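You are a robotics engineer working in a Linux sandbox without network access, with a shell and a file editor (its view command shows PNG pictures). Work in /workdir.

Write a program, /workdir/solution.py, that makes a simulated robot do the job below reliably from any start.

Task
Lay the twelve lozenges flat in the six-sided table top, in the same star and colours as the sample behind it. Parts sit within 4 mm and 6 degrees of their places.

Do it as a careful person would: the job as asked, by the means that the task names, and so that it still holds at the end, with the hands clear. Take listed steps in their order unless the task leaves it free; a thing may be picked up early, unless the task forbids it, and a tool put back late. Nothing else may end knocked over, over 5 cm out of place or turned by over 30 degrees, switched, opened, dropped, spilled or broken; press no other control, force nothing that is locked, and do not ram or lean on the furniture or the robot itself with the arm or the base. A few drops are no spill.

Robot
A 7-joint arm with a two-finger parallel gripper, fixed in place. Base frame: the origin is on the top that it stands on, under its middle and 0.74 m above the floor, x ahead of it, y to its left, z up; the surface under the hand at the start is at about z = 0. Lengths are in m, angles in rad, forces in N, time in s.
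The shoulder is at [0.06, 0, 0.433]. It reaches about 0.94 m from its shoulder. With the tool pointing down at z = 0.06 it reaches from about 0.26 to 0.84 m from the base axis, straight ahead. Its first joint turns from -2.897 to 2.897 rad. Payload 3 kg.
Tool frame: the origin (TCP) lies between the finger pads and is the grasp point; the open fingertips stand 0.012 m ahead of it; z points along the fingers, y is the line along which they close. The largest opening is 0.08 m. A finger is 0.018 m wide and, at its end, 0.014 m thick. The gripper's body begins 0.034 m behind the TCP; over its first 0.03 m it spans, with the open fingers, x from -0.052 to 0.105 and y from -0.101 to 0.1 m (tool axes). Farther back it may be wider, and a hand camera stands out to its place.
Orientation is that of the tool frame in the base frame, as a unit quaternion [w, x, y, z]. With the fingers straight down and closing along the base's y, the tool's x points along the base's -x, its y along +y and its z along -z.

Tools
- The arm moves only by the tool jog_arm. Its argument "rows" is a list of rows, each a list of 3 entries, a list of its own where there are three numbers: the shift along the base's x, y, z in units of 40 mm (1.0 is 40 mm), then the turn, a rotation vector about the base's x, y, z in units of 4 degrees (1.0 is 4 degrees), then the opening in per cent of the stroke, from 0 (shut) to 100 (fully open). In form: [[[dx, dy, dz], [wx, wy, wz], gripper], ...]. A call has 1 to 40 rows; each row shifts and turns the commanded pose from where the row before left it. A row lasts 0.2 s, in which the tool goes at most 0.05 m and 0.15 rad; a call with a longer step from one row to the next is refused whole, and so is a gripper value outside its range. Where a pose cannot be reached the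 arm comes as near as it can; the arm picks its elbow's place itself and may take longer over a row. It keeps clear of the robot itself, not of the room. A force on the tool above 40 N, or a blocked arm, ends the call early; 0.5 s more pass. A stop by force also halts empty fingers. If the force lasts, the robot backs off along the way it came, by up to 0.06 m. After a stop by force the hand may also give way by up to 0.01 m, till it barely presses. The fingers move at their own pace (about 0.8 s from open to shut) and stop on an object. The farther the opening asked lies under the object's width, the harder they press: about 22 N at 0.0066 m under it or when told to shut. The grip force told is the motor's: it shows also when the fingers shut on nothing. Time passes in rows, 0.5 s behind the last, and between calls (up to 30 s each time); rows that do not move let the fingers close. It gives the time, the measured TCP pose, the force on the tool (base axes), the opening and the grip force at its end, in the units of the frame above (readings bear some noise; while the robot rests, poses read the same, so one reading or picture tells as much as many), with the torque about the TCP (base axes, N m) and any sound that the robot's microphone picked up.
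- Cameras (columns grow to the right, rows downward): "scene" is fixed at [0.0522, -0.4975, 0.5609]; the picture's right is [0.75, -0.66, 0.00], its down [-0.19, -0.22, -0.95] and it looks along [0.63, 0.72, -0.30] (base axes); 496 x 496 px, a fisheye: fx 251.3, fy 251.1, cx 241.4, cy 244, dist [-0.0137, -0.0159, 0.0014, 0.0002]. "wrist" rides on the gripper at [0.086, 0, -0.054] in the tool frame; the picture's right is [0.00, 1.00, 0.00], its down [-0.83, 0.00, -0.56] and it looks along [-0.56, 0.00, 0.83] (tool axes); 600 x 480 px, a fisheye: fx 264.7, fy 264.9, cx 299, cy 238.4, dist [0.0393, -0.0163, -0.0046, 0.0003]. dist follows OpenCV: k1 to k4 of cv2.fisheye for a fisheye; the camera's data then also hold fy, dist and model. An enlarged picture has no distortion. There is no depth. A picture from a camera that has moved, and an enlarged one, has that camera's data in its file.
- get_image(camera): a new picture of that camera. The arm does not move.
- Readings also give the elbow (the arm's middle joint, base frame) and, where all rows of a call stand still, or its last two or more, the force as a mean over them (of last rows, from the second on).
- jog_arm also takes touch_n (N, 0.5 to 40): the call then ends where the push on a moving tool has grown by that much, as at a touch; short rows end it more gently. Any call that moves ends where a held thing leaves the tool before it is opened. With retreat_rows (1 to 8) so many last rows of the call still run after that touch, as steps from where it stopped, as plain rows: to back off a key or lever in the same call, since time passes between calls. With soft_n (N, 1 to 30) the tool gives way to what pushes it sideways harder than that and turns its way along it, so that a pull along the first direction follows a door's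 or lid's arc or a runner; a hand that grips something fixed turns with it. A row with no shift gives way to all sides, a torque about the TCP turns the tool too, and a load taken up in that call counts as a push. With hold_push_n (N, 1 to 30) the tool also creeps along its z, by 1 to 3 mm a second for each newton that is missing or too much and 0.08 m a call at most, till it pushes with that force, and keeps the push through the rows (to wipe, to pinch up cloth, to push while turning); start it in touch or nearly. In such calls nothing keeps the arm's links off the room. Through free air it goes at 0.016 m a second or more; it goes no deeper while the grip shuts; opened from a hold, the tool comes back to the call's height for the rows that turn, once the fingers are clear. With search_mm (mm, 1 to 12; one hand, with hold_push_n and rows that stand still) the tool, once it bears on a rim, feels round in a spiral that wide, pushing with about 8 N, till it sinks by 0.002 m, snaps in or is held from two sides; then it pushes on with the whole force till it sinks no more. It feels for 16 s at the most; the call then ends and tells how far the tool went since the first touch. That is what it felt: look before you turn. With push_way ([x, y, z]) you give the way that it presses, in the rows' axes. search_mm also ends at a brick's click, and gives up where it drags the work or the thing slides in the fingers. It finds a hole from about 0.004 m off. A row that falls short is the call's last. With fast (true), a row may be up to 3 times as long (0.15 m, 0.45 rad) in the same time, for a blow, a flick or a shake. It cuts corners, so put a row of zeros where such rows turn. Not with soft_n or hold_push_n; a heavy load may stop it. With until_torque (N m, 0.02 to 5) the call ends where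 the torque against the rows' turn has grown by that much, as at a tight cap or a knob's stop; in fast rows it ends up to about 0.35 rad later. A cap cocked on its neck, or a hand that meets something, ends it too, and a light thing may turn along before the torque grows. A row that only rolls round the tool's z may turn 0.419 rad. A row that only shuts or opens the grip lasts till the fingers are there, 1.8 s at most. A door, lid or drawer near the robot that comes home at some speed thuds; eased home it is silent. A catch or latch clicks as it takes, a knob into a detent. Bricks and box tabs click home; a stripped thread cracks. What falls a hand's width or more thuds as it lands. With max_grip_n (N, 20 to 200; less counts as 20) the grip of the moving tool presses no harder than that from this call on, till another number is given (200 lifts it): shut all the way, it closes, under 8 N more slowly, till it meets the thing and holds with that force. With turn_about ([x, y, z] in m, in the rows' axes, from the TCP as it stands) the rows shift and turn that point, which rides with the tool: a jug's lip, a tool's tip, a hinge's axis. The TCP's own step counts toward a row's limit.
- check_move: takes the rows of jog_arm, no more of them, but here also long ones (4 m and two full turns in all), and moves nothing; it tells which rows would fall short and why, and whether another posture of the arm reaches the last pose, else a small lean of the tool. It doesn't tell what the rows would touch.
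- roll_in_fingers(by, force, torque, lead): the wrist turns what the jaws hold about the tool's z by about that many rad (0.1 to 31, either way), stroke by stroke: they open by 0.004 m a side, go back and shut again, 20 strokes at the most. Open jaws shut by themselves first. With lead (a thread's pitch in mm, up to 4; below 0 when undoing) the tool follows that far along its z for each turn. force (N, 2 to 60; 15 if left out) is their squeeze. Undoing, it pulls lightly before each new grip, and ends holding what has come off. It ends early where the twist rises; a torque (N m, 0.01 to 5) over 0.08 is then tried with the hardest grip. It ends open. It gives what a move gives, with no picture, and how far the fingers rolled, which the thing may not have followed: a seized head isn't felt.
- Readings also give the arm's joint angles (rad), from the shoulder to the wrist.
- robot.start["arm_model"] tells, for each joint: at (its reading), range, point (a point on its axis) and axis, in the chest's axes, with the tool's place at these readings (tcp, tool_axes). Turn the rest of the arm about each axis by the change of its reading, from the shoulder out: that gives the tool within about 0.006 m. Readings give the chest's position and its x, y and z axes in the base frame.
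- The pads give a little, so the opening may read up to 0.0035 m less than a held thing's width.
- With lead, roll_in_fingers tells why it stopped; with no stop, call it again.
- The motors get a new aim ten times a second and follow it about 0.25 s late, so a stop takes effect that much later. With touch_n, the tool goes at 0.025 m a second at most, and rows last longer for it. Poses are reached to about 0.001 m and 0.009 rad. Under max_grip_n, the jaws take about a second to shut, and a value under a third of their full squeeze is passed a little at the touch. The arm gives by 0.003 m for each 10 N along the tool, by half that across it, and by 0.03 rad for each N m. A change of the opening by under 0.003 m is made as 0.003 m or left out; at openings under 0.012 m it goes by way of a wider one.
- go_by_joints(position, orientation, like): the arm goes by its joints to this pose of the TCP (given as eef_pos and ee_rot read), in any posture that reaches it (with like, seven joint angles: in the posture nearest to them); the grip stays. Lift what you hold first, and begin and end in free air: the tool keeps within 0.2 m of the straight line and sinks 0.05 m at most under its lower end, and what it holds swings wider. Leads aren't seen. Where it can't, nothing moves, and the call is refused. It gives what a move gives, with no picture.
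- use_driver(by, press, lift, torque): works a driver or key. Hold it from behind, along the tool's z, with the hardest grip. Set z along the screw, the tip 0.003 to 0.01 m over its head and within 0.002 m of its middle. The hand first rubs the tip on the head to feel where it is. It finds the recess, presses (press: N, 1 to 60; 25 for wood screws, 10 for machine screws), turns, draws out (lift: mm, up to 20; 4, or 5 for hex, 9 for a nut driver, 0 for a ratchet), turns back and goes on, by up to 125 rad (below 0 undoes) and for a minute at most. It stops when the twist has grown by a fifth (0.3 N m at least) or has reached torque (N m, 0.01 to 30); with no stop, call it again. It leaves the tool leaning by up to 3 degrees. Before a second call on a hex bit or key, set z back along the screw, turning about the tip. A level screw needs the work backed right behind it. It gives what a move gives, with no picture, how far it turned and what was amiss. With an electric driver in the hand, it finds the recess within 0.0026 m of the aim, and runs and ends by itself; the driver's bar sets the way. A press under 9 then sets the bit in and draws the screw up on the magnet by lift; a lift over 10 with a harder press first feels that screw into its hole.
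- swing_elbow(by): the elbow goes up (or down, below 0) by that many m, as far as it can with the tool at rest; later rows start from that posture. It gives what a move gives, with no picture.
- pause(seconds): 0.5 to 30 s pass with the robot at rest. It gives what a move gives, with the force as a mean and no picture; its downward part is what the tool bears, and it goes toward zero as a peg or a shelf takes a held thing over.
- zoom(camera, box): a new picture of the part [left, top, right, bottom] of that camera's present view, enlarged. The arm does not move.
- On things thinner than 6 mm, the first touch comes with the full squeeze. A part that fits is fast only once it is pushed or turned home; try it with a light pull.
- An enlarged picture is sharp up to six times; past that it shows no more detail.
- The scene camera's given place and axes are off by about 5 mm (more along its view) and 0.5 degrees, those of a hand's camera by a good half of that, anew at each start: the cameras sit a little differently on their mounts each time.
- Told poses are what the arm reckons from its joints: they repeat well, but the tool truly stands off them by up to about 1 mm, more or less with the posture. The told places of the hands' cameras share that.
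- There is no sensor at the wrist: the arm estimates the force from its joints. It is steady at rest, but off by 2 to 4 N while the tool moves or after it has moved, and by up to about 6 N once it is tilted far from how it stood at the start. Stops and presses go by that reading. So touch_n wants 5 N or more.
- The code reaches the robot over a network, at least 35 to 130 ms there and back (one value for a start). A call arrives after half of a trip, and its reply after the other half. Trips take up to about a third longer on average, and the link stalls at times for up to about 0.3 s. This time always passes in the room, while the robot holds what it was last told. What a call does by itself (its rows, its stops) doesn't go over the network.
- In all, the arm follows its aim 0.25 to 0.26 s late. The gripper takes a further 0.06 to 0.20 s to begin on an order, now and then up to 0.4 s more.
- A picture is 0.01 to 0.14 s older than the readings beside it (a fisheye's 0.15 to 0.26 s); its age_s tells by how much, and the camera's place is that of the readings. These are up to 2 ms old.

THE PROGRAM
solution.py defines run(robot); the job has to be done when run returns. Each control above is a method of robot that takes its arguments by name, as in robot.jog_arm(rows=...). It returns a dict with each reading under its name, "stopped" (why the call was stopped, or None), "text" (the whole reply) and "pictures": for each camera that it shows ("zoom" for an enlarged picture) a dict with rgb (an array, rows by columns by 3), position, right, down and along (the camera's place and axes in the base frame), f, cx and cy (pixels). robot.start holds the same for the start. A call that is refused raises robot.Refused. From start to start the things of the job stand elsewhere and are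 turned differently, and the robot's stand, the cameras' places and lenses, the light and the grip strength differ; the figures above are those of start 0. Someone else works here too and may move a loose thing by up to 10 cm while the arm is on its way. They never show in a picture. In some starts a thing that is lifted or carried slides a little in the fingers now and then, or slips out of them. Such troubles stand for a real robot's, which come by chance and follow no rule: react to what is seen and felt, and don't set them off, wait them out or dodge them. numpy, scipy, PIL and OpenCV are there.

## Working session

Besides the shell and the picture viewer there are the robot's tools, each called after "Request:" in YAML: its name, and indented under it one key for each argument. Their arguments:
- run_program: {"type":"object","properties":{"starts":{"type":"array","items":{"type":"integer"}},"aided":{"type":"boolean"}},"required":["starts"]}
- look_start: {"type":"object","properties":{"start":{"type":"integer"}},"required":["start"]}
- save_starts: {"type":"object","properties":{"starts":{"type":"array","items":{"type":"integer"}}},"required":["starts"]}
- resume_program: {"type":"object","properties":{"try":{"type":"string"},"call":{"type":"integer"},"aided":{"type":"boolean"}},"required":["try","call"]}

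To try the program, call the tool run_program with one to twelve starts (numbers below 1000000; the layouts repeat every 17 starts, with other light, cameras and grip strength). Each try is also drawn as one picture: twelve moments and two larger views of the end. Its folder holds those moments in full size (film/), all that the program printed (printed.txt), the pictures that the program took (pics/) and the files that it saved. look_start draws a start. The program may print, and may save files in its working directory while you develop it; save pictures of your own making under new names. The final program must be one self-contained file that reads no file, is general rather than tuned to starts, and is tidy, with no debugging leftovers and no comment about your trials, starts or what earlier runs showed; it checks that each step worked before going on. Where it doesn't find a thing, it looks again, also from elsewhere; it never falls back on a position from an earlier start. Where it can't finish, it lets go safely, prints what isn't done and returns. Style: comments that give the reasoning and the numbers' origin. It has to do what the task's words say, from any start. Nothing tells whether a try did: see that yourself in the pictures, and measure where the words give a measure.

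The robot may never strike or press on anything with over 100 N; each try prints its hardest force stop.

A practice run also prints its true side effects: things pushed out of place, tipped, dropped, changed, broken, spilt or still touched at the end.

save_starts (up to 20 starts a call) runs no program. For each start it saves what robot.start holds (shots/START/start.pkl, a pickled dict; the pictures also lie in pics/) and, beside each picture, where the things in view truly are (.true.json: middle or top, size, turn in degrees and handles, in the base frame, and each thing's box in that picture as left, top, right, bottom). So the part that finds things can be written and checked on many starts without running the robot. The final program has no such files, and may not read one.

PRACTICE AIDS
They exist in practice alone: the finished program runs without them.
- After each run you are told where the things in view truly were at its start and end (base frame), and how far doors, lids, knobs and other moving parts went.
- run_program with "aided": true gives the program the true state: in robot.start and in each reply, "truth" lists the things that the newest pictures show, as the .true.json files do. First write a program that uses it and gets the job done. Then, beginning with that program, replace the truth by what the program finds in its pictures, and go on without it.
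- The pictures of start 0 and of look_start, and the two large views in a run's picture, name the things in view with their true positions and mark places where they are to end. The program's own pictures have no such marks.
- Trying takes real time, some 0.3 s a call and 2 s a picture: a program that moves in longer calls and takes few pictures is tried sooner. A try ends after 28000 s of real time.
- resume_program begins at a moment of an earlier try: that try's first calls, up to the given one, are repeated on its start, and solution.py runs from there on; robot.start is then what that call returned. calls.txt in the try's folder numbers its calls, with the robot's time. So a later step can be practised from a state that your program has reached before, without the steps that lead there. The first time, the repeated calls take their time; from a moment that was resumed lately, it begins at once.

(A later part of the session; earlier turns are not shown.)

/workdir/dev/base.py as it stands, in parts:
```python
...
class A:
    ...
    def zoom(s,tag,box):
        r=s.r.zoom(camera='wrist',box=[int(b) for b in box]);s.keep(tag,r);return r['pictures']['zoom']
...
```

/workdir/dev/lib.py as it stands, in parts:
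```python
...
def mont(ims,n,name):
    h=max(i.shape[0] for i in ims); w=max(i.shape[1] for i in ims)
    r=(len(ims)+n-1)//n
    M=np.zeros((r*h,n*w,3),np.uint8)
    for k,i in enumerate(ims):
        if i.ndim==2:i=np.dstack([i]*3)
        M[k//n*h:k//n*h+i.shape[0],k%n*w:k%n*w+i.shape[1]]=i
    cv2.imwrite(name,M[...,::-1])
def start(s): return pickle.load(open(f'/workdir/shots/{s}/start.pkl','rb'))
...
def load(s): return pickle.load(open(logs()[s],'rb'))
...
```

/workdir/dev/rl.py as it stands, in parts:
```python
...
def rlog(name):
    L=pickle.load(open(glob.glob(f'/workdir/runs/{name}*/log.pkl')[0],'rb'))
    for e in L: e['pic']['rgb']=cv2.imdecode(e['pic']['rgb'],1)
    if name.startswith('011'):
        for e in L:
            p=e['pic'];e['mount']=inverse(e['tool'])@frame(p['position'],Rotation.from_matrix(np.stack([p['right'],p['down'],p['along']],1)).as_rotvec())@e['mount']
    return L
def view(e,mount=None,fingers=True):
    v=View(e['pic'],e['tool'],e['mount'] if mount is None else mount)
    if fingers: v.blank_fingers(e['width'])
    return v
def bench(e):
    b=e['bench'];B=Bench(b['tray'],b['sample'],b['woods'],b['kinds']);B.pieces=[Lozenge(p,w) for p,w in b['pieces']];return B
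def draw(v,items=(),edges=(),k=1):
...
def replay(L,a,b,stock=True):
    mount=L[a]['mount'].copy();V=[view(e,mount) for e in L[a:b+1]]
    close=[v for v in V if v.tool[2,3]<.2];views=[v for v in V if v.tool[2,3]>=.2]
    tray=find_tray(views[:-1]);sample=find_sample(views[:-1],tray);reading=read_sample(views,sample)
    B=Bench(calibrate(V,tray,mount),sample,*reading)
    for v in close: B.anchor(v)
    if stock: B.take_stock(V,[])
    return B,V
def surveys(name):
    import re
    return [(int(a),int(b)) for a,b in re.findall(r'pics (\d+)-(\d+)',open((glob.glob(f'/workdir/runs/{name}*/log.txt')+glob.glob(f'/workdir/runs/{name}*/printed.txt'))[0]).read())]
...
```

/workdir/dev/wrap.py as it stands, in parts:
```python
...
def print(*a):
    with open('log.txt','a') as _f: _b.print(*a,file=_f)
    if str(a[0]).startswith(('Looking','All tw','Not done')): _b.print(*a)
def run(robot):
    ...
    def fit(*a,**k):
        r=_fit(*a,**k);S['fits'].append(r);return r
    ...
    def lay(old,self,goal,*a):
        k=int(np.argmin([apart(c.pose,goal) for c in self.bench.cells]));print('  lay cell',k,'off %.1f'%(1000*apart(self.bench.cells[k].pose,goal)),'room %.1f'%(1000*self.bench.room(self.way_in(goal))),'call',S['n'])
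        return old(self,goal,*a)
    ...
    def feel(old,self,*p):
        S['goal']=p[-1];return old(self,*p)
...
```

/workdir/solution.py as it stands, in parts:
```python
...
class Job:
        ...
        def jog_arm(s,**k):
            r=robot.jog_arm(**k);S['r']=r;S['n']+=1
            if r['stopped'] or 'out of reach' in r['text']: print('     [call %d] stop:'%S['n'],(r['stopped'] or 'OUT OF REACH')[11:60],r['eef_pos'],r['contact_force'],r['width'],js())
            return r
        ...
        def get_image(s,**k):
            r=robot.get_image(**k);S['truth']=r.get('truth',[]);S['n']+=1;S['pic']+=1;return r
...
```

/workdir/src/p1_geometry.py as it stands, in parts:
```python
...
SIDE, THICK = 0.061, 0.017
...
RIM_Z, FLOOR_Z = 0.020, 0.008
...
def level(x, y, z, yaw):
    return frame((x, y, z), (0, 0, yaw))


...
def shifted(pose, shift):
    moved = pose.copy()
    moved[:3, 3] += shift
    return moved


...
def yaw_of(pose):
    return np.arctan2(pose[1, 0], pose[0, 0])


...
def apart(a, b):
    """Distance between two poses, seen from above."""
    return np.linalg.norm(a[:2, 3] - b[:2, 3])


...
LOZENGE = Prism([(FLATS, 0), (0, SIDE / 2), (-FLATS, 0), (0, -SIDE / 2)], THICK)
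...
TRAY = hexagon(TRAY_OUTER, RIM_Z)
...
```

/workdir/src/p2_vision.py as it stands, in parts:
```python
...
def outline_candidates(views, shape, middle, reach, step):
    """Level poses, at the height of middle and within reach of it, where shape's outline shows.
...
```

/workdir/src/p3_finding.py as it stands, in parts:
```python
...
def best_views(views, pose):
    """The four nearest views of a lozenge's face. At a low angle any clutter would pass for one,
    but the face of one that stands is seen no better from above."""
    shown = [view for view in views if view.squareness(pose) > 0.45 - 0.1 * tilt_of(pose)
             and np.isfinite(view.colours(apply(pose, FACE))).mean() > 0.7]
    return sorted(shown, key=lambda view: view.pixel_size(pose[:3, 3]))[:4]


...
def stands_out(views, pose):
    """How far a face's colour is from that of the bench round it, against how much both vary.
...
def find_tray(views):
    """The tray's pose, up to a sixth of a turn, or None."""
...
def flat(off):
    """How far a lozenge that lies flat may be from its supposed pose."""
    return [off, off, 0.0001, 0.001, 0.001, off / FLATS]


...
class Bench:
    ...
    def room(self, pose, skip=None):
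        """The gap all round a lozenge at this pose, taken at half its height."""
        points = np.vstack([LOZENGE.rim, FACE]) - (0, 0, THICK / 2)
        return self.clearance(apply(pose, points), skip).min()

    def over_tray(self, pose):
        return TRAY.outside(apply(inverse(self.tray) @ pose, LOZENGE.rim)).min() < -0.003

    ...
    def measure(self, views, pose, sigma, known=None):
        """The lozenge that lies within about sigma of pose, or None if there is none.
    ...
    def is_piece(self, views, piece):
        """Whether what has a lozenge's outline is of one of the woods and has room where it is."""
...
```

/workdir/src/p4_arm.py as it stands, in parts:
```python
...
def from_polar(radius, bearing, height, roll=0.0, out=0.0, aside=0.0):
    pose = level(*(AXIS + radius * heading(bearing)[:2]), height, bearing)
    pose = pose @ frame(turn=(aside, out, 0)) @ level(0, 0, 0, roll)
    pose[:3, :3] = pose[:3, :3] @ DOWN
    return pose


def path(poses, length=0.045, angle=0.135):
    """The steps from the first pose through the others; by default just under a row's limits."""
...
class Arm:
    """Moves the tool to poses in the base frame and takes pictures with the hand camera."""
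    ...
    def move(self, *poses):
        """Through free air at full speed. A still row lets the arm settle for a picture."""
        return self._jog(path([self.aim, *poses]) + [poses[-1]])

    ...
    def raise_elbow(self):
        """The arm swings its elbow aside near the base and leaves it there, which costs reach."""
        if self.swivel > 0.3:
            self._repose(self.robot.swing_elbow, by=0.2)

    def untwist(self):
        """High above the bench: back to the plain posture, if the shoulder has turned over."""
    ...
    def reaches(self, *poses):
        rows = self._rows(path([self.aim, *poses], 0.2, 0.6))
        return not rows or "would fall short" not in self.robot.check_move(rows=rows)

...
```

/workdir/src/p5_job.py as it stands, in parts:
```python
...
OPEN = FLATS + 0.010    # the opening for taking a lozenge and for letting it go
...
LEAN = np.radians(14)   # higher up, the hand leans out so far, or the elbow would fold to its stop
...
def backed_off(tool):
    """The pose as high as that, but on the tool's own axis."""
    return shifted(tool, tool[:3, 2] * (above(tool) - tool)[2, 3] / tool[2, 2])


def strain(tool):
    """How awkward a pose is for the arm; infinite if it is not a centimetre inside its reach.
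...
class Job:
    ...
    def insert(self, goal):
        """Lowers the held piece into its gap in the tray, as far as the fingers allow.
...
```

View /tmp/v/a.png

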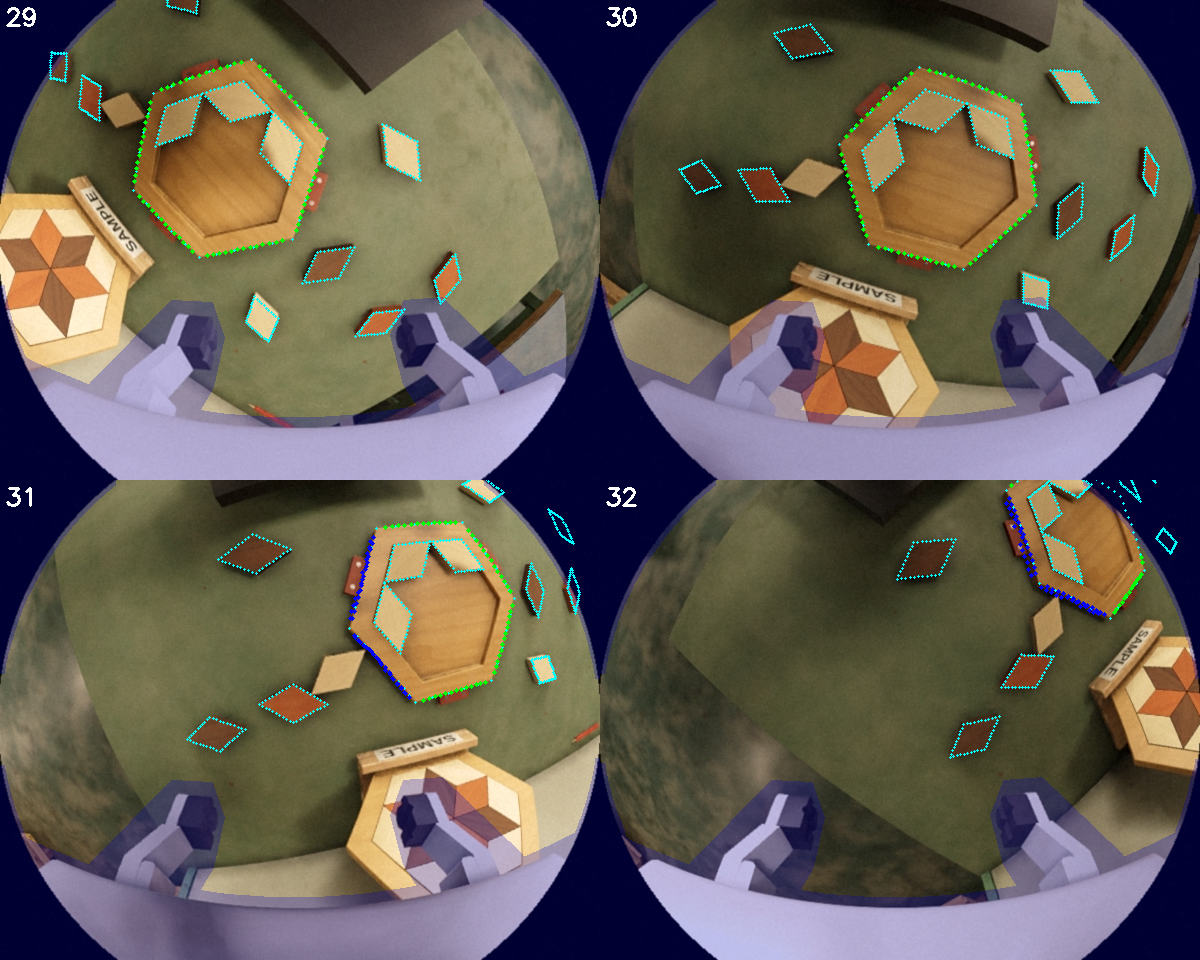

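```bash
cd /workdir/dev; export OMP_NUM_THREADS=1 OPENBLAS_NUM_THREADS=1; cat > /tmp/v/d6.py <<'EOF'
import sys; sys.path.insert(0,'/workdir/dev')
from rl import *
name='022_start50';L=rlog(name)
for a,b in surveys(name)[1:4]:
    B,V=replay(L,a,b,False);B.pieces=bench(L[b+1]).pieces
    T=level(.414,-.042,THICK,np.radians(-65))
    C=list(outline_candidates(V,LOZENGE,np.array([*B.tray[:2,3],THICK]),.66,.004))
    for i,c in enumerate(C):
        if apart(c,T)<.02: print('seed',i,(1000*c[:2,3]).round(),np.degrees(yaw_of(c)).round(),'over',B.over_tray(c),'room %.1f'%(1000*B.room(c)))
    p=B.measure(V,T,flat(.003))
    print(p.support,p.uneven,np.linalg.norm(B.woods-p.tone,axis=1).round(2),'room %.1f'%(1000*B.room(p.pose)),'over',B.over_tray(p.pose),'out %.2f'%stands_out(best_views(V,p.pose),p.pose),[round(float(stands_out([v],p.pose)),2) for v in best_views(V,p.pose)],B.is_piece(V,p))
EOF
python /tmp/v/d6.py; cd ..; grep -n -B2 -A2 "40 N\|over 40\|force" runs/022_start42/calls.txt | head -20; grep -n "stop" runs/022_start42/log.txt | cut -c1-200 | head -30;  grep -n -B3 -A3 "stop" runs/022_start46/log.txt | cut -c1-220 | head -50
```

```text
seed 2 [414. -42.] 115.0 over False room 0.8
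seed 31 [414. -42.] 20.0 over False room 8.5
1.0 0.0659543702854419 [0.9  1.6  3.24] room 0.4 over False out 1.15 [1.57, 1.15, 0.97, 1.14] False
seed 2 [415. -42.] 115.0 over False room 0.5
seed 28 [415. -42.] 20.0 over False room 8.5
1.0 0.0613842657638395 [1.01 1.76 3.34] room 0.6 over False out 1.09 [1.36, 1.19, 0.97, 0.99] False
seed 2 [415. -42.] 115.0 over False room 0.2
seed 35 [415. -42.] 20.0 over False room 8.5
1.0 0.07977855229210927 [1.1  1.84 3.32] room 0.2 over False out 1.10 [1.16, 1.17, 0.88, 1.03] False
8:     [call 43] stop: row 14: the held thing left the tool; the command [0.3652, 0.0739, 0.0694] [1.2, -1.5, 0.1] 0.0 [0.2, 0.5, -0.02, 2.84, -0.15, -0.18, 0.87]
16:     [call 83] stop: row 7: the force on the tool changed by as much a [0.397, 0.123, 0.0371] [1.5, -2.0, 1.9] 0.0 [0.22, 0.68, -0.1, 2.48, -1.42, -0.07, 0.89]
17:     [call 84] stop: row 9: the force on the tool passed its limit at  [0.4034, 0.1267, 0.037] [1.1, -1.1, -0.3] 0.0 [0.19, 0.67, -0.07, 2.48, -1.36, -0.04, 0.86]
27:     [call 127] stop: row 7: the force on the tool changed by as much a [0.3982, 0.1234, 0.0371] [1.9, -0.6, 0.2] 0.0 [0.39, 0.66, -0.16, 2.63, -0.62, -0.17, 1.78]
28:     [call 128] stop: row 16: the force on the tool passed its limit at [0.4245, 0.1388, 0.037] [1.8, -2.1, 0.5] 0.0 [0.32, 0.66, -0.07, 2.55, -0.56, -0.08, 1.82]
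38:     [call 171] stop: row 5: the force on the tool changed by as much a [0.4174, 0.1344, 0.0369] [1.5, -1.7, 0.7] 0.0 [0.1, 0.68, 0.04, 2.46, -1.31, 0.03, 0.8]
47:     [call 216] stop: row 6: the force on the tool changed by as much a [0.4328, 0.146, 0.0371] [1.1, -1.4, 1.2] 0.0 [0.34, 0.66, -0.03, 2.55, -0.27, -0.07, 0.03]
48:     [call 217] stop: row 8: the force on the tool passed its limit at  [0.4375, 0.1476, 0.0369] [1.7, -1.0, 3.4] 0.0 [0.34, 0.66, -0.02, 2.54, -0.26, -0.06, 0.03]
53:     [call 228] stop: row 6: the force on the tool changed by as much a [0.4246, 0.1403, 0.0369] [1.5, -2.2, 1.4] 0.0 [0.35, 0.65, -0.04, 2.58, -0.27, -0.09, 0.03]
54:     [call 229] stop: row 8: the force on the tool passed its limit at  [0.4301, 0.1431, 0.0369] [1.9, -1.7, 0.4] 0.0 [0.35, 0.66, -0.03, 2.56, -0.26, -0.08, 0.04]
63:     [call 273] stop: row 6: the force on the tool changed by as much a [0.4261, 0.1407, 0.037] [2.2, -1.6, 0.7] 0.0 [0.36, 0.65, -0.03, 2.58, -0.19, -0.1, 1.53]
64:     [call 274] stop: row 8: the force on the tool passed its limit at  [0.4292, 0.1425, 0.037] [2.0, -2.0, 1.6] 0.0 [0.36, 0.65, -0.02, 2.57, -0.18, -0.08, 1.53]
69:     [call 284] stop: row 7: the force on the tool changed by as much a [0.4281, 0.1418, 0.0369] [1.2, -1.4, 0.0] 0.0 [0.36, 0.65, -0.02, 2.57, -0.17, -0.09, 1.52]
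132:     [call 453] stop: row 6: the force on the tool changed by as much a [0.3547, 0.1902, 0.0369] [2.5, -2.1, -0.4] 0.0 [0.56, 0.64, 0.01, 2.69, 0.0, -0.2, 0.6]
153:     [call 507] stop: row 6: the force on the tool changed by as much a [0.3558, 0.1932, 0.0369] [2.2, -1.6, 1.0] 0.0 [0.56, 0.64, 0.04, 2.68, 0.12, -0.18, 0.5]
158:     [call 518] stop: row 6: the force on the tool changed by as much a [0.4332, 0.1468, 0.0371] [1.5, -2.8, 1.6] 0.0 [0.43, 0.66, 0.05, 2.52, 0.55, -0.05, 0.99]
31-    held #28 w 52.0 change [-0.0, -0.1, 0.1] [0.0, -0.1, 0.0] sup [[1.0, 1.0]] tilt 0.4  anchor [1.0, 0.4, 1.3, 2.3, 1.7, 6.1]
32-    held #29 w 52.0 change [0.2, 0.0, -0.1] [-0.0, -0.0, 0.0] sup [[1.0, 1.0]] tilt 0.1  anchor [0.9, 0.6, 1.0, 0.8, 3.6, 0.4]
33-      release miss [0.0, -0.5, -0.3, -1.3, -0.9, -0.4] z 32.3
34:     [call 115] stop: row 1: the force on the tool passed its limit at  [0.3532, 0.1437, 0.0323] [0.0, 1.0, 1.6] 0.059 [0.3, 0.69, 0.28, 2.7, 0.66, -0.29, 0.39]
35-    recheck #30 [0.3, -0.9, 0.1] yaw 0.4 sup [[1.0, 1.0]]  anchor [0.7, 0.3, 0.9, 0.0, 1.6, 0.4] j [0.53, 0.24, 2.76]
36-take wood 0 r 0.553 az 27 roll 38 lean -0 tips [0.0, 0.0, -10.0] call 120 t=151 checks 27
37-    recheck #31 [0.4, 0.0, -0.0] yaw -0.4 sup [[1.0, 1.0]]   j [0.71, 0.03, 2.12]
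--
71-  lay cell 8 off 0.0 room 0.8 call 215
72-    held #53 w 52.0 change [-0.5, -0.2, -0.0] [0.0, 0.4, -0.1] sup [[1.0, 1.0]] tilt 0.8  anchor [0.8, -0.2, 1.2, 2.5, 1.9, -0.1]
73-    held #54 w 52.0 change [0.7, 0.1, -0.3] [-0.0, -0.4, -0.1] sup [[1.0, 1.0]] tilt 0.2  anchor [0.9, -0.3, 1.0, 1.6, 3.1, 0.3]
74:     [call 222] stop: row 5: the force on the tool changed by as much a [0.327, 0.0972, 0.0374] [1.1, 2.0, 0.8] 0.052 [0.02, 0.73, 0.43, 2.8, 0.7, -0.44, 0.22]
75-      release miss [0.5, 0.1, -0.3, -3.0, -0.7, -2.1] z 37.4
76-    recheck #55 [0.6, -0.4, 0.0] yaw -0.4 sup [[0.8, 0.95]]  anchor [0.6, -0.1, 1.1, 2.5, 1.9, 1.1] j [0.57, 0.43, 2.86]
77-slide by 2.4 tilt 0 call 227
78-     swing [0.07, 0.57, 0.43, 2.86, 0.78, -0.33, 0.22] [0.15, 0.54, 0.32, 2.88, 0.59, -0.31, 0.39]
79-    recheck #56 [-0.2, 0.1, 0.0] yaw -0.3 sup [[1.0, 1.0]]  anchor [0.5, -0.8, 1.1, -0.3, 0.3, 0.8] j [0.53, 0.04, 2.66]
80:     [call 236] stop: row 5: the force on the tool changed by as much a [0.4338, 0.0055, 0.0375] [0.4, 2.1, 2.7] 0.0 [0.02, 0.65, 0.1, 2.6, 0.5, -0.13, 0.16]
81-      pressed: wanted [2.7, -3.1] went [3.1, -2.2, -0.2] force [-1.5, 4.0, 10.4]
82-    recheck #57 [-1.1, 1.4, 0.0] yaw -1.2 sup [[1.0, 1.0]]  anchor [0.4, -0.3, 1.1, 0.5, 1.1, 0.2] j [0.54, 0.05, 2.65]
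83-slide by 1.8 tilt 0 call 240
84-    recheck #58 [0.0, 0.0, 0.0] yaw -0.1 sup [[1.0, 1.0]]  anchor [0.6, -0.1, 1.0, -0.1, 0.2, 0.1] j [0.53, 0.05, 2.66]
85:     [call 247] stop: row 5: the force on the tool changed by as much a [0.4344, 0.0041, 0.0374] [-0.4, 1.7, 3.7] 0.0 [0.01, 0.65, 0.1, 2.61, 0.49, -0.13, 0.15]
86-      pressed: wanted [2.0, -2.4] went [1.7, -1.7, -0.3] force [-1.8, 2.3, 7.0]
87-    recheck #59 [-0.9, 1.2, 0.0] yaw -1.0 sup [[1.0, 1.0]]  anchor [0.5, -0.2, 1.1, 1.3, 0.1, 0.6] j [0.54, 0.05, 2.66]
88-take wood 1 r 0.530 az -44 roll -32 lean 0 tips [0.0, 0.0, -10.0] call 252 t=295 checks 55
--
104-    recheck #69 [0.8, -1.4, 0.0] yaw -0.9 sup [[1.0, 1.0]]  anchor [0.5, 0.2, 1.0, 0.0, -1.9, -0.2] j [0.53, 0.25, 2.8]
105-slide by 1.6 tilt 0 call 298
106-    recheck #70 [0.1, 2.6, 0.0] yaw 0.5 sup [[0.8, 0.95]]  anchor [0.6, 0.2, 0.8, 0.4, -1.8, -1.3] j [0.52, 0.13, 2.76]
107:     [call 306] stop: row 6: the force on the tool changed by as much a [0.3825, 0.0979, 0.0374] [-0.5, 1.2, 2.2] 0.0 [0.22, 0.65, 0.15, 2.71, 0.42, -0.23, -1.1]
108-      pressed: wanted [-2.2, -2.5] went [-2.0, -2.0, -0.2] force [1.1, 2.3, 6.8]
109-    recheck #71 [0.6, 1.2, 0.0] yaw -0.4 sup [[0.8, 0.95]]  anchor [0.4, 0.1, 1.1, 1.1, -2.6, -1.4] j [0.52, 0.13, 2.77]
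110-take wood 2 r 0.468 az -26 roll -12 lean -6 tips [0.0, 0.0, -9.1] call 312 t=359 checks 71
--
113-  lay cell 6 off 0.0 room 0.8 call 320
114-    held #74 w 52.0 change [0.1, -0.2, -0.0] [0.1, 0.4, -0.2] sup [[1.0, 1.0]] tilt 0.2  anchor [0.8, -0.0, 0.8, -0.2, -1.3, -0.6]
115-    held #75 w 52.0 change [0.5, 0.1, -0.2] [0.1, 0.1, -0.1] sup [[1.0, 1.0]] tilt 0.5  anchor [0.6, 0.0, 0.8, -0.0, 1.1, -1.6]
116:     [call 327] stop: row 4: the force on the tool changed by as much a [0.4061, 0.0499, 0.0449] [0.5, 1.3, 1.5] 0.052 [-0.19, 0.7, 0.38, 2.71, 0.51, -0.39, -0.92]
117-    held #76 w 52.0 change [-0.1, 0.0, -0.1] [0.0, 0.8, -0.1] sup [[1.0, 1.0]] tilt 0.3  anchor [0.7, -0.3, 1.3, 2.2, -3.6, -1.8]
118:     [call 331] stop: row 3: the force on the tool changed by as much a [0.4063, 0.0505, 0.0446] [2.0, 0.3, 2.6] 0.052 [-0.22, 0.71, 0.39, 2.72, 0.49, -0.41, -0.91]
119-    held #77 w 52.0 change [0.1, 0.0, -0.0] [0.0, 0.7, -0.0] sup [[1.0, 1.0]] tilt 1.2  anchor [0.8, -0.1, 0.7, -1.6, -1.3, -2.7]
120:     [call 335] stop: row 3: the force on the tool changed by as much a [0.4047, 0.05, 0.0448] [0.1, 1.6, 2.2] 0.052 [-0.24, 0.72, 0.4, 2.73, 0.46, -0.44, -0.9]
121-    held #78 w 52.0 change [-0.2, 0.1, 0.1] [-0.0, 0.5, 0.0] sup [[1.0, 1.0]] tilt 0.6  anchor [0.6, -0.4, 0.7, -1.4, -1.0, -2.6]
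122-      release miss [0.2, 0.1, -0.0, -5.5, 2.2, 2.1] z 39.6
123-    recheck #79 [0.4, 0.1, 0.1] yaw -0.9 sup [[1.0, 1.0]]  anchor [0.6, -0.1, 1.0, -1.5, -1.6, -0.8] j [0.61, 0.42, 2.78]
```

```bash
cd /workdir; sed -n '10,20p' runs/022_start42/log.txt | cut -c1-200; sed -n '80,86p' runs/022_start42/calls.txt; cat > /tmp/v/x1.py <<'EOF'
import numpy as np
def run(robot):
    print(robot.start['text'][:600])
    d=np.array([40.2,24.5,0])/16/40
    z=[[0,0,0],[0,0,0],0]
    r=robot.jog_arm(rows=[z]*4+[[d.tolist(),[0,0,0],0]]*16+[z]*2,hold_push_n=8,push_way=[0,0,-1]);print(r['text'][:900])
    for k in range(10):
        r=robot.jog_arm(rows=[[(d*.6).tolist(),[0,0,0],0]]*2,hold_push_n=8,push_way=[0,0,-1])
        print(r['eef_pos'],r['contact_force'],r['torque'],r['stopped'] and r['stopped'][:100])
        t=robot.get_image(camera='wrist')['truth'];print([(x['centre'],x['yaw'],x['tilt']) for x in t if 'loz' in x['name'] and x['centre'][2]>.012])
EOF
cp /tmp/v/x1.py solution.py
```

```text
     swing [-0.13, 0.25, 0.32, 2.69, -0.2, 0.46, 0.14] [-0.13, 0.25, 0.32, 2.69, -0.2, 0.46, 0.14]
survey 0 pics 13-23 call 74 t=107 pieces 12 [6, 3, 3] kinds 000000212121 open 12 minsup 0.93 tray [354.9, 99.9] -0.18 mount [1.5, -1.6, 1.7, -5.7, -4.2, 2.7] real 57
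   odd piece wood 0 [397.3, 122.6, 25.1] yaw 128.6 tilt 0.0 sup 0.93 
slide by 46.1 tilt 0 call 74
     swing [-0.47, 0.16, 0.74, 2.74, -0.23, 0.55, 0.17] [-0.47, 0.16, 0.74, 2.74, -0.23, 0.55, 0.17]
    recheck #24 [0.5, -0.0, -0.0] yaw -0.1 sup [[1.0, 1.0]]  anchor [0.7, 0.1, 0.3, 0.0, -1.2, 0.9] j [0.55, 0.04, 2.58]
     [call 83] stop: row 7: the force on the tool changed by as much a [0.397, 0.123, 0.0371] [1.5, -2.0, 1.9] 0.0 [0.22, 0.68, -0.1, 2.48, -1.42, -0.07, 0.89]
     [call 84] stop: row 9: the force on the tool passed its limit at  [0.4034, 0.1267, 0.037] [1.1, -1.1, -0.3] 0.0 [0.19, 0.67, -0.07, 2.48, -1.36, -0.04, 0.86]
      pressed: wanted [40.2, 24.5] went [6.4, 3.7, -0.1] force [1.1, -1.1, -0.3]
    recheck #25 [0.0, 0.0, 0.0] yaw 0.0 sup [[0.0, 0.5]]  anchor [0.2, -0.2, 0.2, -0.1, -0.0, 0.4] j [0.55, 0.09, 2.58]
Looking again: a lozenge is not where it was expected.
80 120.1 s get_image
81 122.1 s jog_arm
82 123.0 s jog_arm
83 124.9 s jog_arm
84 127.2 s jog_arm
85 128.1 s jog_arm
86 129.8 s jog_arm
```

Request:
resume_program:
  try: "022_start42"
  call: 83
  aided: true

```text
start 42: the program ran to its end; ended at 138 s after 21 calls; force stops 1, the hardest at 40 N; side effects: wp maple2 is still touched; picture: runs/023_start42/film.png
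truly, at the start (base frame, m): maple lozenge middle [0.241, 0.349, 0.009], turned -75.0 degrees; maple lozenge middle [0.351, -0.148, 0.009], turned -18.0 degrees; maple lozenge middle [0.584, 0.475, 0.009], turned 161.0 degrees; maple lozenge middle [0.208, -0.318, 0.009], turned -130.0 degrees; maple lozenge middle [0.508, 0.342, 0.009], turned -113.0 degrees; maple lozenge middle [0.344, -0.256, 0.009], turned 5.0 degrees; walnut lozenge middle [0.358, 0.349, 0.009], turned -30.0 degrees; cherry lozenge middle [0.455, -0.17, 0.009], turned -93.0 degrees; walnut lozenge middle [0.191, -0.163, 0.009], turned -77.0 degrees; cherry lozenge middle [0.403, 0.507, 0.009], turned -66.0 degrees; walnut lozenge middle [0.449, -0.313, 0.009], turned -89.0 degrees; cherry lozenge middle [0.239, 0.492, 0.009], turned -121.0 degrees; sample middle [0.629, 0.035, 0.144], turned -99.0 degrees; table top middle [0.355, 0.1, 0.01], turned -90.0 degrees
truly, at the end (base frame, m): maple lozenge middle [0.241, 0.349, 0.009], turned -75.0 degrees; maple lozenge middle [0.351, -0.148, 0.009], turned -18.0 degrees; maple lozenge middle [0.41, 0.131, 0.021], turned 128.0 degrees; maple lozenge middle [0.208, -0.318, 0.009], turned -130.0 degrees; maple lozenge middle [0.508, 0.342, 0.009], turned -113.0 degrees; maple lozenge middle [0.344, -0.256, 0.009], turned 5.0 degrees; walnut lozenge middle [0.358, 0.349, 0.009], turned -30.0 degrees; cherry lozenge middle [0.455, -0.17, 0.009], turned -93.0 degrees; walnut lozenge middle [0.191, -0.163, 0.009], turned -77.0 degrees; cherry lozenge middle [0.403, 0.507, 0.009], turned -66.0 degrees; walnut lozenge middle [0.449, -0.313, 0.009], turned -89.0 degrees; cherry lozenge middle [0.239, 0.492, 0.009], turned -121.0 degrees; table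 top middle [0.356, 0.101, 0.01], turned -90.0 degrees; sample middle [0.629, 0.035, 0.144], turned -99.0 degrees
clock: 124.9
eef_pos: [0.397, 0.1233, 0.0369]
ee_rot: [-0.001, -0.329, 0.944, 0.001]
contact_force: [1.5, -2.0, 1.9]
torque: [0.39, 0.08, 0.01]
width: 0.0
finger_force: 16.8
joint angles: [0.222, 0.675, -0.105, 2.484, -1.419, -0.07, 0.887]
elbow: [0.3171, 0.049, 0.6278]
joints allow a turn about the tool's z of: [5.236, -4.538]
chest position: [0.0, 0.0, 0.4331]
chest axes: [[1.0, 0.0, 0.0], [0.0, 1.0, 0.0], [0.0, 0.0, 1.0]]
stopped in row 7: the force on the tool changed by as much as was asked; the commanded pose now lies on the row's line, as far along as the tool got
clock: 127.7
eef_pos: [0.4101, 0.1303, 0.0368]
ee_rot: [-0.001, -0.328, 0.945, 0.0]
contact_force: [0.3, -1.2, 0.7]
torque: [0.21, -0.07, -0.19]
width: 0.0
finger_force: 0.2
joint angles: [0.145, 0.674, -0.016, 2.473, -1.312, -0.01, 0.777]
elbow: [0.3191, 0.036, 0.6281]
joints allow a turn about the tool's z of: [3.491, -4.538]
chest position: [0.0, 0.0, 0.4331]
chest axes: [[1.0, 0.0, 0.0], [0.0, 1.0, 0.0], [0.0, 0.0, 1.0]]
stops so far: 1, the hardest at 40 N
stopped in row 11: the force on the tool passed its limit at 40 N (the readings are from after the stop); the commanded pose is now the measured one
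[0.4127, 0.1328, 0.037] [-1.9, -3.4, 8.7] [0.19, -0.12, -0.08] None
[([0.405, 0.127, 0.016], 128.0, 0)]
[0.4153, 0.1337, 0.0369] [-2.8, -4.4, 10.1] [0.28, -0.06, -0.09] None
[([0.405, 0.127, 0.016], 128.0, 0)]
[0.4187, 0.1362, 0.0369] [-1.8, -3.8, 10.9] [0.17, -0.12, 0.0] None
[([0.406, 0.128, 0.016], 128.0, 0)]
[0.4218, 0.1375, 0.0369] [-1.1, -3.1, 8.1] [0.23, -0.13, -0.03] None
[([0.406, 0.128, 0.016], 128.0, 0)]
[0.4246, 0.1395, 0.0371] [-1.9, -2.8, 7.8] [0.19, -0.22, -0.01] None
[([0.406, 0.128, 0.016], 128.0, 0)]
[0.4278, 0.1414, 0.0367] [-0.3, -4.0, 6.5] [0.27, -0.18, -0.05] None
[([0.406, 0.128, 0.016], 128.0, 0)]
[0.4302, 0.1428, 0.0367] [-1.9, -4.0, 8.9] [0.31, 0.04, -0.05] None
[([0.407, 0.129, 0.016], 128.0, 0)]
[0.4341, 0.1442, 0.0369] [-0.2, -4.6, 7.7] [0.26, 0.08, -0.04] None
[([0.407, 0.129, 0.016], 128.0, 0)]
[0.4367, 0.1469, 0.0369] [-0.2, -2.7, 7.4] [0.1, 0.08, -0.13] None
[([0.408, 0.13, 0.016], 128.0, 0)]
[0.4398, 0.1486, 0.0371] [-0.3, -1.3, 8.6] [0.13, 0.2, -0.14] None
[([0.41, 0.131, 0.021], 128.0, 9)]
```

```bash
cd /workdir; python - <<'EOF'
import glob,re,os
import numpy as np
for d in sorted(glob.glob('runs/01[3-9]*')+glob.glob('runs/02[12]*')):
    f=(glob.glob(d+'/log.txt')+glob.glob(d+'/printed.txt'))[0];L=open(f).read().split('\n');o=[]
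    for i,l in enumerate(L):
        m=re.search(r'pressed: wanted \[(.*?)\] went \[(.*?)\]',l)
        if m:
            w=np.array(eval(m[1]));g=np.array(eval(m[2]))[:2]
            s=[x for x in L[max(0,i-6):i] if x.startswith('slide')]
            r=[x for x in L[i+1:i+4] if 'recheck' in x]
            if not r or not s or 'tilt 0' not in s[-1]: continue
            res=np.array(eval(re.search(r'(\[.*?\])',r[0])[1]))[:2];u=w/np.linalg.norm(w)
            o.append('%.1f>%s'%(np.linalg.norm(w)-1.5,'lost' if not res.any() else '%.1f'%(np.linalg.norm(w)-1.5+res@u)))
    if o: print(d[5:],' '.join(o))
EOF
grep -h "lay cell" runs/01[3-9]*/printed.txt runs/022*/log.txt | awk '$5>0.5 && $5<60' | head
```

```text
016_start0 1.2>0.2 0.7>-0.1 0.9>-0.0 1.9>2.8 1.4>0.6
017_start2 6.2>7.8
018_start11 4.3>3.4 35.6>lost 16.1>15.0 1.2>2.4
018_start16 1.6>0.9
019_start38 2.7>2.1 3.1>2.5
019_start39 2.5>1.9 1.3>1.2
019_start43 1.2>1.6
021_start3 1.1>0.9
022_start36 2.9>0.4
022_start42 45.6>lost 44.9>lost 32.9>lost 14.5>8.5 14.0>lost 12.1>2.4 9.9>7.1 3.8>1.9 1.2>0.4 2.6>1.8
022_start44 1.1>2.1 1.8>1.4
022_start46 2.6>0.8 1.6>0.1 1.8>0.5
022_start47 2.4>1.1 1.0>0.4
022_start48 45.3>45.3
  lay cell 9 off 27.3 room 8.5 call 52
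  lay cell 8 off 27.1 room 8.5 call 57
  lay cell 9 off 27.1 room 8.5 call 57
```

```bash
cd /workdir; grep -B4 "did not get down" runs/022_start34/log.txt | cut -c1-200; grep -l "lay cell . off 27" runs/*/printed.txt; grep -h -B1 -A1 "lay cell [0-5] off [1-9]" runs/0[12]*/{printed,log}.txt | grep -v held | head; cd dev; export OMP_NUM_THREADS=1 OPENBLAS_NUM_THREADS=1; cat > /tmp/v/d7.py <<'EOF'
import sys; sys.path.insert(0,'/workdir/dev')
from rl import *
L=rlog('022_start40');V=[view(e) for e in L[:6]]
seeds = list(itertools.islice(outline_candidates(V, TRAY, np.array([0.3, 0, RIM_Z]), 0.75, 0.005),4))
for s in seeds:
    p,sup=fit(V, TRAY, s, [0.005, 0.005, 0.002, 0.005, 0.005, 0.04]);print((1000*s[:3,3]).round(),(1000*p[:3,3]).round(1),np.round(sup,2))
print(L[20]['mount']-L[0]['mount'])
T=find_tray(V);print(T is None)
mont([draw(v,[(TRAY,L[20]['bench']['tray'])]) for v in V[1:5]],2,'/tmp/v/a.png')
EOF
python /tmp/v/d7.py
```

```text
    recheck #65 [-0.0, 0.2, 0.1] yaw 0.0 sup [[1.0, 1.0]]  anchor [1.1, -0.1, -0.3, -1.3, 0.9, 0.5] j [0.56, 0.01, 2.55]
take wood 1 r 0.198 az -52 roll 62 lean 8 tips [0.0, 0.0, -10.2] call 273 t=328 checks 60
    recheck #66 [0.3, -0.1, 0.0] yaw -0.2 sup [[1.0, 1.0]]   j [0.54, -0.52, 3.01]
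     [call 278] stop: row 7: the arm was blocked; the commanded pose is [0.1852, -0.1562, 0.0269] [-1.6, 0.4, 0.0] 0.0622 [-0.19, 0.78, -0.44, 2.93, -0.34, -0.29, -0.4]
Looking again: the fingers did not get down beside the lozenge.
runs/013_start14/printed.txt
runs/014_start14/printed.txt
runs/018_start10/printed.txt
runs/018_start11/printed.txt
  lay cell 2 off 177.4 room 8.5 call 355
     swing [-0.02, 0.43, -0.34, 3.02, 0.55, -0.02, -1.07] [-0.03, 0.43, -0.34, 3.02, 0.55, -0.02, -1.07]
--
  lay cell 4 off 243.2 room 8.5 call 344
--
  lay cell 2 off 154.8 room 8.5 call 173
     swing [1.18, 1.16, -0.25, 1.26, 0.15, 0.47, 0.43] [1.18, 1.16, -0.25, 1.26, 0.15, 0.47, 0.43]
--
  lay cell 2 off 217.3 room 8.5 call 438
     swing [0.84, 0.39, -0.43, 2.96, 0.17, 0.35, -0.37] [0.57, 0.35, -0.28, 2.96, -0.18, 0.35, -0.14]
[355.  55.  20.] [353.2  54.3  18.7] [0.2  0.52]
[725. 100.  20.] [726.5 107.2  22.5] [0.2  0.43]
[305. 350.  20.] [305.7 359.4  12.5] [0.11 0.2 ]
[630.  60.  20.] [636.8  69.5  23.5] [0.05 0.34]
[[ 2.61939253e-03 -1.35334591e-03  1.99365701e-03 -1.72619891e-03]
 [-1.01249933e-05  6.39213516e-03 -4.74187137e-03 -1.59822357e-03]
 [ 7.51388259e-03  2.00487037e-03  1.35528469e-03 -5.63055606e-04]
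 [ 0.00000000e+00  0.00000000e+00  0.00000000e+00  0.00000000e+00]]
True
```

```bash
cd /workdir; cat > solution.py <<'EOF'
import numpy as np, cv2
def run(robot):
    print(robot.start['text'][:900])
    r=robot.get_image(camera='scene');s=r['pictures']['scene']['rgb']
    z=robot.zoom(camera='scene',box=[0,250,250,496])['pictures']['zoom']['rgb']
    w=robot.get_image(camera='wrist')['pictures']['wrist']['rgb']
    cv2.imwrite('m.png',np.hstack([cv2.resize(i,(int(i.shape[1]*480/i.shape[0]),480)) for i in (s,z,w)])[...,::-1])
EOF
grep -A6 "did not get down" runs/022_start34/log.txt | cut -c1-200;  grep -h "blocked" runs/*/{printed,log}.txt | cut -c1-200 | tail -12
```

```text
Looking again: the fingers did not get down beside the lozenge.
survey 0 pics 67-77 call 309 t=380 pieces 12 [6, 3, 3] kinds 000000212121 open 1 minsup 0.93 tray [426.7, -74.3] -45.07 mount [2.4, 0.8, 3.1, 0.6, -1.7, 1.2] real 116
   cells 0:0.8/0.1 1:0.8/-0.4 2:0.3/0.2 3:0.1/-0.1 4:0.5/-0.2 5:0.7/0.2 6:0.6/0.4 8:1.4/-0.3 9:1.7/-0.4 10:1.2/-0.1 11:0.9/0.4
take wood 1 r 0.198 az -52 roll 62 lean 11 tips [0.0, 0.0, -9.3] call 315 t=380 checks 72
     swing [-0.99, 0.3, 0.73, 2.56, -0.36, 0.64, 0.26] [-0.74, 0.25, 0.5, 2.57, -0.23, 0.61, 0.16]
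    recheck #78 [-1.0, -0.7, -0.1] yaw -0.1 sup [[1.0, 1.0]]   j [0.5, -0.53, 2.93]
    held #79 w 52.4 change [-1.4, -0.5, 1.1] [-0.0, -0.2, 0.1] sup [[1.0, 1.0]] tilt 0.1  
     [call 95] stop: stopped in row 1: the arm was blocked (arm near the robot's body); the commanded pose is now the measured one [0.3095, 0.1838, 0.1576] [-0.3, -0.7, 0.2] 0.0798
     [call 278] stop: row 7: the arm was blocked; the commanded pose is [0.1852, -0.1562, 0.0269] [-1.6, 0.4, 0.0] 0.0622 [-0.19, 0.78, -0.44, 2.93, -0.34, -0.29, -0.4]
```

Request:
resume_program:
  try: "022_start34"
  call: 278
  aided: true

```text
start 34: the program ran to its end; ended at 335 s after 3 calls; force stops 0; side effects: none; picture: runs/024_start34/film.png
truly, at the start (base frame, m): maple lozenge middle [0.389, 0.224, 0.009], turned -82.0 degrees; maple lozenge middle [0.248, -0.247, 0.009], turned -69.0 degrees; maple lozenge middle [0.806, 0.12, 0.009], turned -172.0 degrees; maple lozenge middle [0.034, -0.282, 0.009], turned -166.0 degrees; maple lozenge middle [0.678, 0.04, 0.009], turned -147.0 degrees; maple lozenge middle [0.143, -0.352, 0.009], turned 64.0 degrees; walnut lozenge middle [0.525, 0.148, 0.009], turned -47.0 degrees; cherry lozenge middle [0.467, -0.346, 0.009], turned -155.0 degrees; walnut lozenge middle [0.178, -0.157, 0.009], turned -141.0 degrees; cherry lozenge middle [0.706, 0.215, 0.009], turned -44.0 degrees; walnut lozenge middle [0.248, -0.445, 0.009], turned -143.0 degrees; cherry lozenge middle [0.544, 0.297, 0.009], turned -178.0 degrees; sample middle [0.703, -0.224, 0.144], turned -122.0 degrees; table top middle [0.428, -0.074, 0.01], turned -135.0 degrees
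truly, at the end (base frame, m): maple lozenge middle [0.403, 0.016, 0.017], turned -165.0 degrees; maple lozenge middle [0.451, -0.165, 0.017], turned 15.0 degrees; maple lozenge middle [0.517, -0.098, 0.017], turned -105.0 degrees; maple lozenge middle [0.493, -0.009, 0.017], turned -45.0 degrees; maple lozenge middle [0.337, -0.05, 0.017], turned -105.0 degrees; maple lozenge middle [0.361, -0.14, 0.017], turned 135.0 degrees; walnut lozenge middle [0.388, -0.036, 0.017], turned -45.0 degrees; cherry lozenge middle [0.375, -0.088, 0.017], turned -165.0 degrees; walnut lozenge middle [0.178, -0.157, 0.009], turned -141.0 degrees; cherry lozenge middle [0.465, -0.112, 0.017], turned -45.0 degrees; walnut lozenge middle [0.413, -0.125, 0.017], turned -104.0 degrees; cherry lozenge middle [0.441, -0.022, 0.017], turned 74.0 degrees; table top middle [0.427, -0.074, 0.01], turned -135.0 degrees
clock: 335.1
eef_pos: [0.1853, -0.1562, 0.0268]
ee_rot: [-0.155, -0.083, 0.984, -0.015]
contact_force: [-1.6, 0.4, 0.0]
torque: [0.12, -0.22, -0.16]
width: 0.0622
finger_force: 0.0
joint angles: [-0.187, 0.775, -0.436, 2.934, -0.34, -0.293, -0.398]
elbow: [0.3229, -0.085, 0.6069]
joints allow a turn about the tool's z of: [0.349, 0.0]
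the forearm leant on something, up to 16 N
chest position: [-0.0, -0.0, 0.4331]
chest axes: [[1.0, 0.0, 0.0], [0.0, 1.0, 0.0], [0.0, 0.0, 1.0]]
stops so far: 1
stopped in row 7: the arm was blocked; the commanded pose is now the measured one
```

View /workdir/runs/024_start34/m.png

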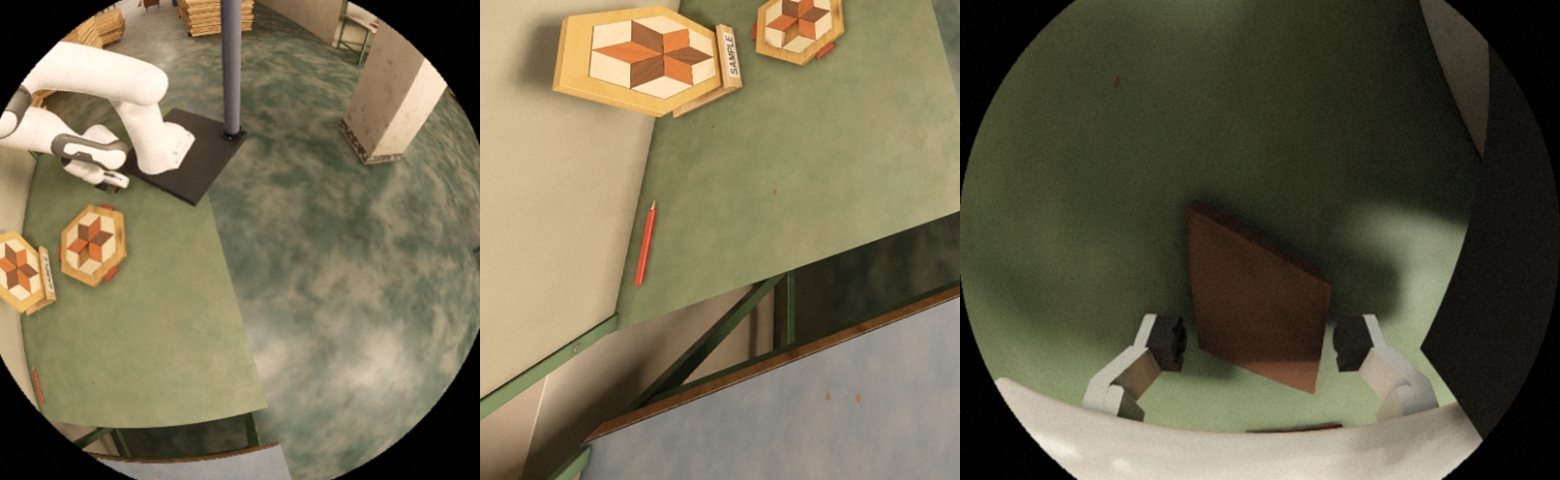

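```bash
cd /workdir; cat dev/kin.py | head -60; python - <<'EOF'
import pickle
s=pickle.load(open('shots/0/start.pkl','rb'));print(s['arm_model'])
EOF
```

```text
from lib import *
from scipy.spatial.transform import Rotation as Rot
from scipy.optimize import least_squares
st=start(0);M=st['arm_model']
at=np.array(M['at']);rg=np.array(M['range']);pt=np.array(M['point'])+[0,0,0.433];ax=np.array(M['axis']);ax/=np.linalg.norm(ax,axis=1)[:,None]
def fk(q):
    R=np.eye(3);t=np.zeros(3);P=[];A=[]
    for i in range(7):
        P.append(R@pt[i]+t);A.append(R@ax[i])
        Ri=Rot.from_rotvec(ax[i]*(q[i]-at[i])).as_matrix()
        t=t+R@(pt[i]-Ri@pt[i]);R=R@Ri
    return R@(np.array(M['tcp'])+[0,0,0.433])+t,R@np.array(M['tool_axes']).T,np.array(P),np.array(A)
def down(yaw): return Rot.from_euler('z',yaw).as_matrix()@np.diag([-1.,1,-1])
def ik(p,R,q0):
    def f(q):
        a,b,_,_=fk(q);return np.r_[(a-p)*10,Rot.from_matrix(b@R.T).as_rotvec()*2,0.003*q[2]]
    r=least_squares(f,np.clip(q0,rg[:,0]+.03,rg[:,1]-.03),bounds=(rg[:,0]+.02,rg[:,1]-.02),max_nfev=40)
    return r.x,np.linalg.norm(r.fun[:6])
if __name__=='__main__':
    print(np.round(fk(np.zeros(7))[2],4),fk(np.zeros(7))[:2])
    for z in (0.022,0.04,0.07,0.1,0.13,0.16,0.2,0.25,0.3):
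        ok=[r for r in np.arange(0.14,0.36,0.01) if ik(np.array([0.06+r,0,z]),down(0),[0,.7,0,2.8,0,-.3,0])[1]<2e-3]
        ok2=[r for r in np.arange(0.7,0.84,0.01) if ik(np.array([0.06+r,0,z]),down(0),[0,1,0,.8,0,1.3,0])[1]<2e-3]
        print(z,round(min(ok),2),round(max(ok2),2))
    for t in (10,20,30,40):
      for z in (0.025,0.06,0.1):
        R=Rot.from_euler('y',t,degrees=True).as_matrix()@down(0)
        ok=[r for r in np.arange(0.04,0.3,0.01) if ik(np.array([0.06+r,0,z]),R,[0,.7,0,2.8,0,-.3,0])[1]<2e-3]
        R=Rot.from_euler('y',-t,degrees=True).as_matrix()@down(0)
        ok2=[r for r in np.arange(0.76,0.96,0.01) if ik(np.array([0.06+r,0,z]),R,[0,1,0,.8,0,1.3,0])[1]<2e-3]
        print(t,z,round(min(ok),2),round(max(ok2),2))
    for s in range(17):
        T={(t['name'],*t['centre']):t for t in json.load(open(f'../shots/{s}/pics/000_scene.true.json'))['things']}
        for t in T.values():
            x,y,_=t['centre'];r=np.hypot(x-.06,y);az=np.degrees(np.arctan2(y,x-.06))
            if 'loz' in t['name'] and (r<0.27 or r>0.72): print(s,t['name'],x,y,'r %.3f az %d'%(r,az),'tool x off radial',[int((t['yaw']+d-az+90)%180-90) for d in (30,-30)])
{'at': [0.15045, -0.09547, 0.04939, 2.633, 0.00873, 0.60406, 0.19443], 'range': [[-2.86234, 2.86234], [-1.72788, 1.72788], [-2.86234, 2.86234], [0.10472, 3.03687], [-2.86234, 2.86234], [-0.57596, 3.12414], [-3.64774, 2.07694]], 'point': [[0.06, 0.0, 0.0], [0.06, 0.0, 0.0], [0.0302, -0.0045, 0.3146], [0.1107, 0.0118, 0.3224], [0.3913, 0.0673, 0.0532], [0.3913, 0.0673, 0.0532], [0.4776, 0.0842, -0.0538]], 'axis': [[0.0, 0.0, 1.0], [-0.1499, 0.9887, 0.0], [-0.0942, -0.0143, 0.9955], [-0.1984, 0.9801, -0.0047], [0.5574, 0.1089, -0.8231], [-0.1914, 0.9815, 0.0002], [-0.0002, 0.0002, -1.0]], 'slides': [False, False, False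, False, False, False, False], 'tcp': [0.4776, 0.0842, -0.1538], 'tool_axes': [[-1.0, 0.0018, 0.0002], [0.0018, 1.0, 0.0002], [-0.0002, 0.0002, -1.0]]}
```

```bash
cd /workdir; cat > /tmp/v/probe.py <<'EOF'

def run(robot):
    import pickle,re
    S={}
    class R:
        start=robot.start;Refused=robot.Refused
        def jog_arm(s,**k):
            r=robot.jog_arm(**k);S['r']=r
            m=re.search(r'.*leant.*',r['text'])
            if m: S['leant']=m[0]
            return r
        def __getattr__(s,n): return getattr(robot,n)
    A=Arm(R());A.opening=OPEN;out=[];rng=np.random.default_rng(1)
    A.move(from_polar(.36,.25,.13))
    while len(out)<110:
        r=rng.uniform(.17,.25);lean=rng.uniform(0,.45);aside=rng.uniform(-.35,.35);roll=rng.uniform(-1.4,2.6);z=rng.choice([.02,.036])
        t=from_polar(r,.25,z,roll,lean,aside)
        spare=r+.43*lean-.252
        if not(strain(t)<np.inf and spare<.05 and r+.207*lean<.265): continue
        if A.swivel>1.3: A.move(from_polar(.4,.25,.3,0,LEAN));A.untwist()
        A.move(from_polar(.36,.25,.09,roll));A.raise_elbow()
        if not A.reaches(backed_off(t),t): continue
        S['leant']=None
        a=A.move(backed_off(t));b=A.move(shifted(t,-.022*t[:3,2]));c=A.feel(t)
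        out.append(dict(p=(r,lean,aside,roll,z),ok=(a,b,c),q=S['r']['joint angles'],leant=S['leant'],stopped=S['r']['stopped']))
        A.move(backed_off(t),from_polar(.36,.25,.09,roll))
    pickle.dump(out,open('probe.pkl','wb'))
    print(sum(o['leant'] is not None for o in out),'leant',sum(not all(o['ok']) for o in out),'not ok')
EOF
cat src/p*.py /tmp/v/probe.py > solution.py
```

```text
(no output)
```

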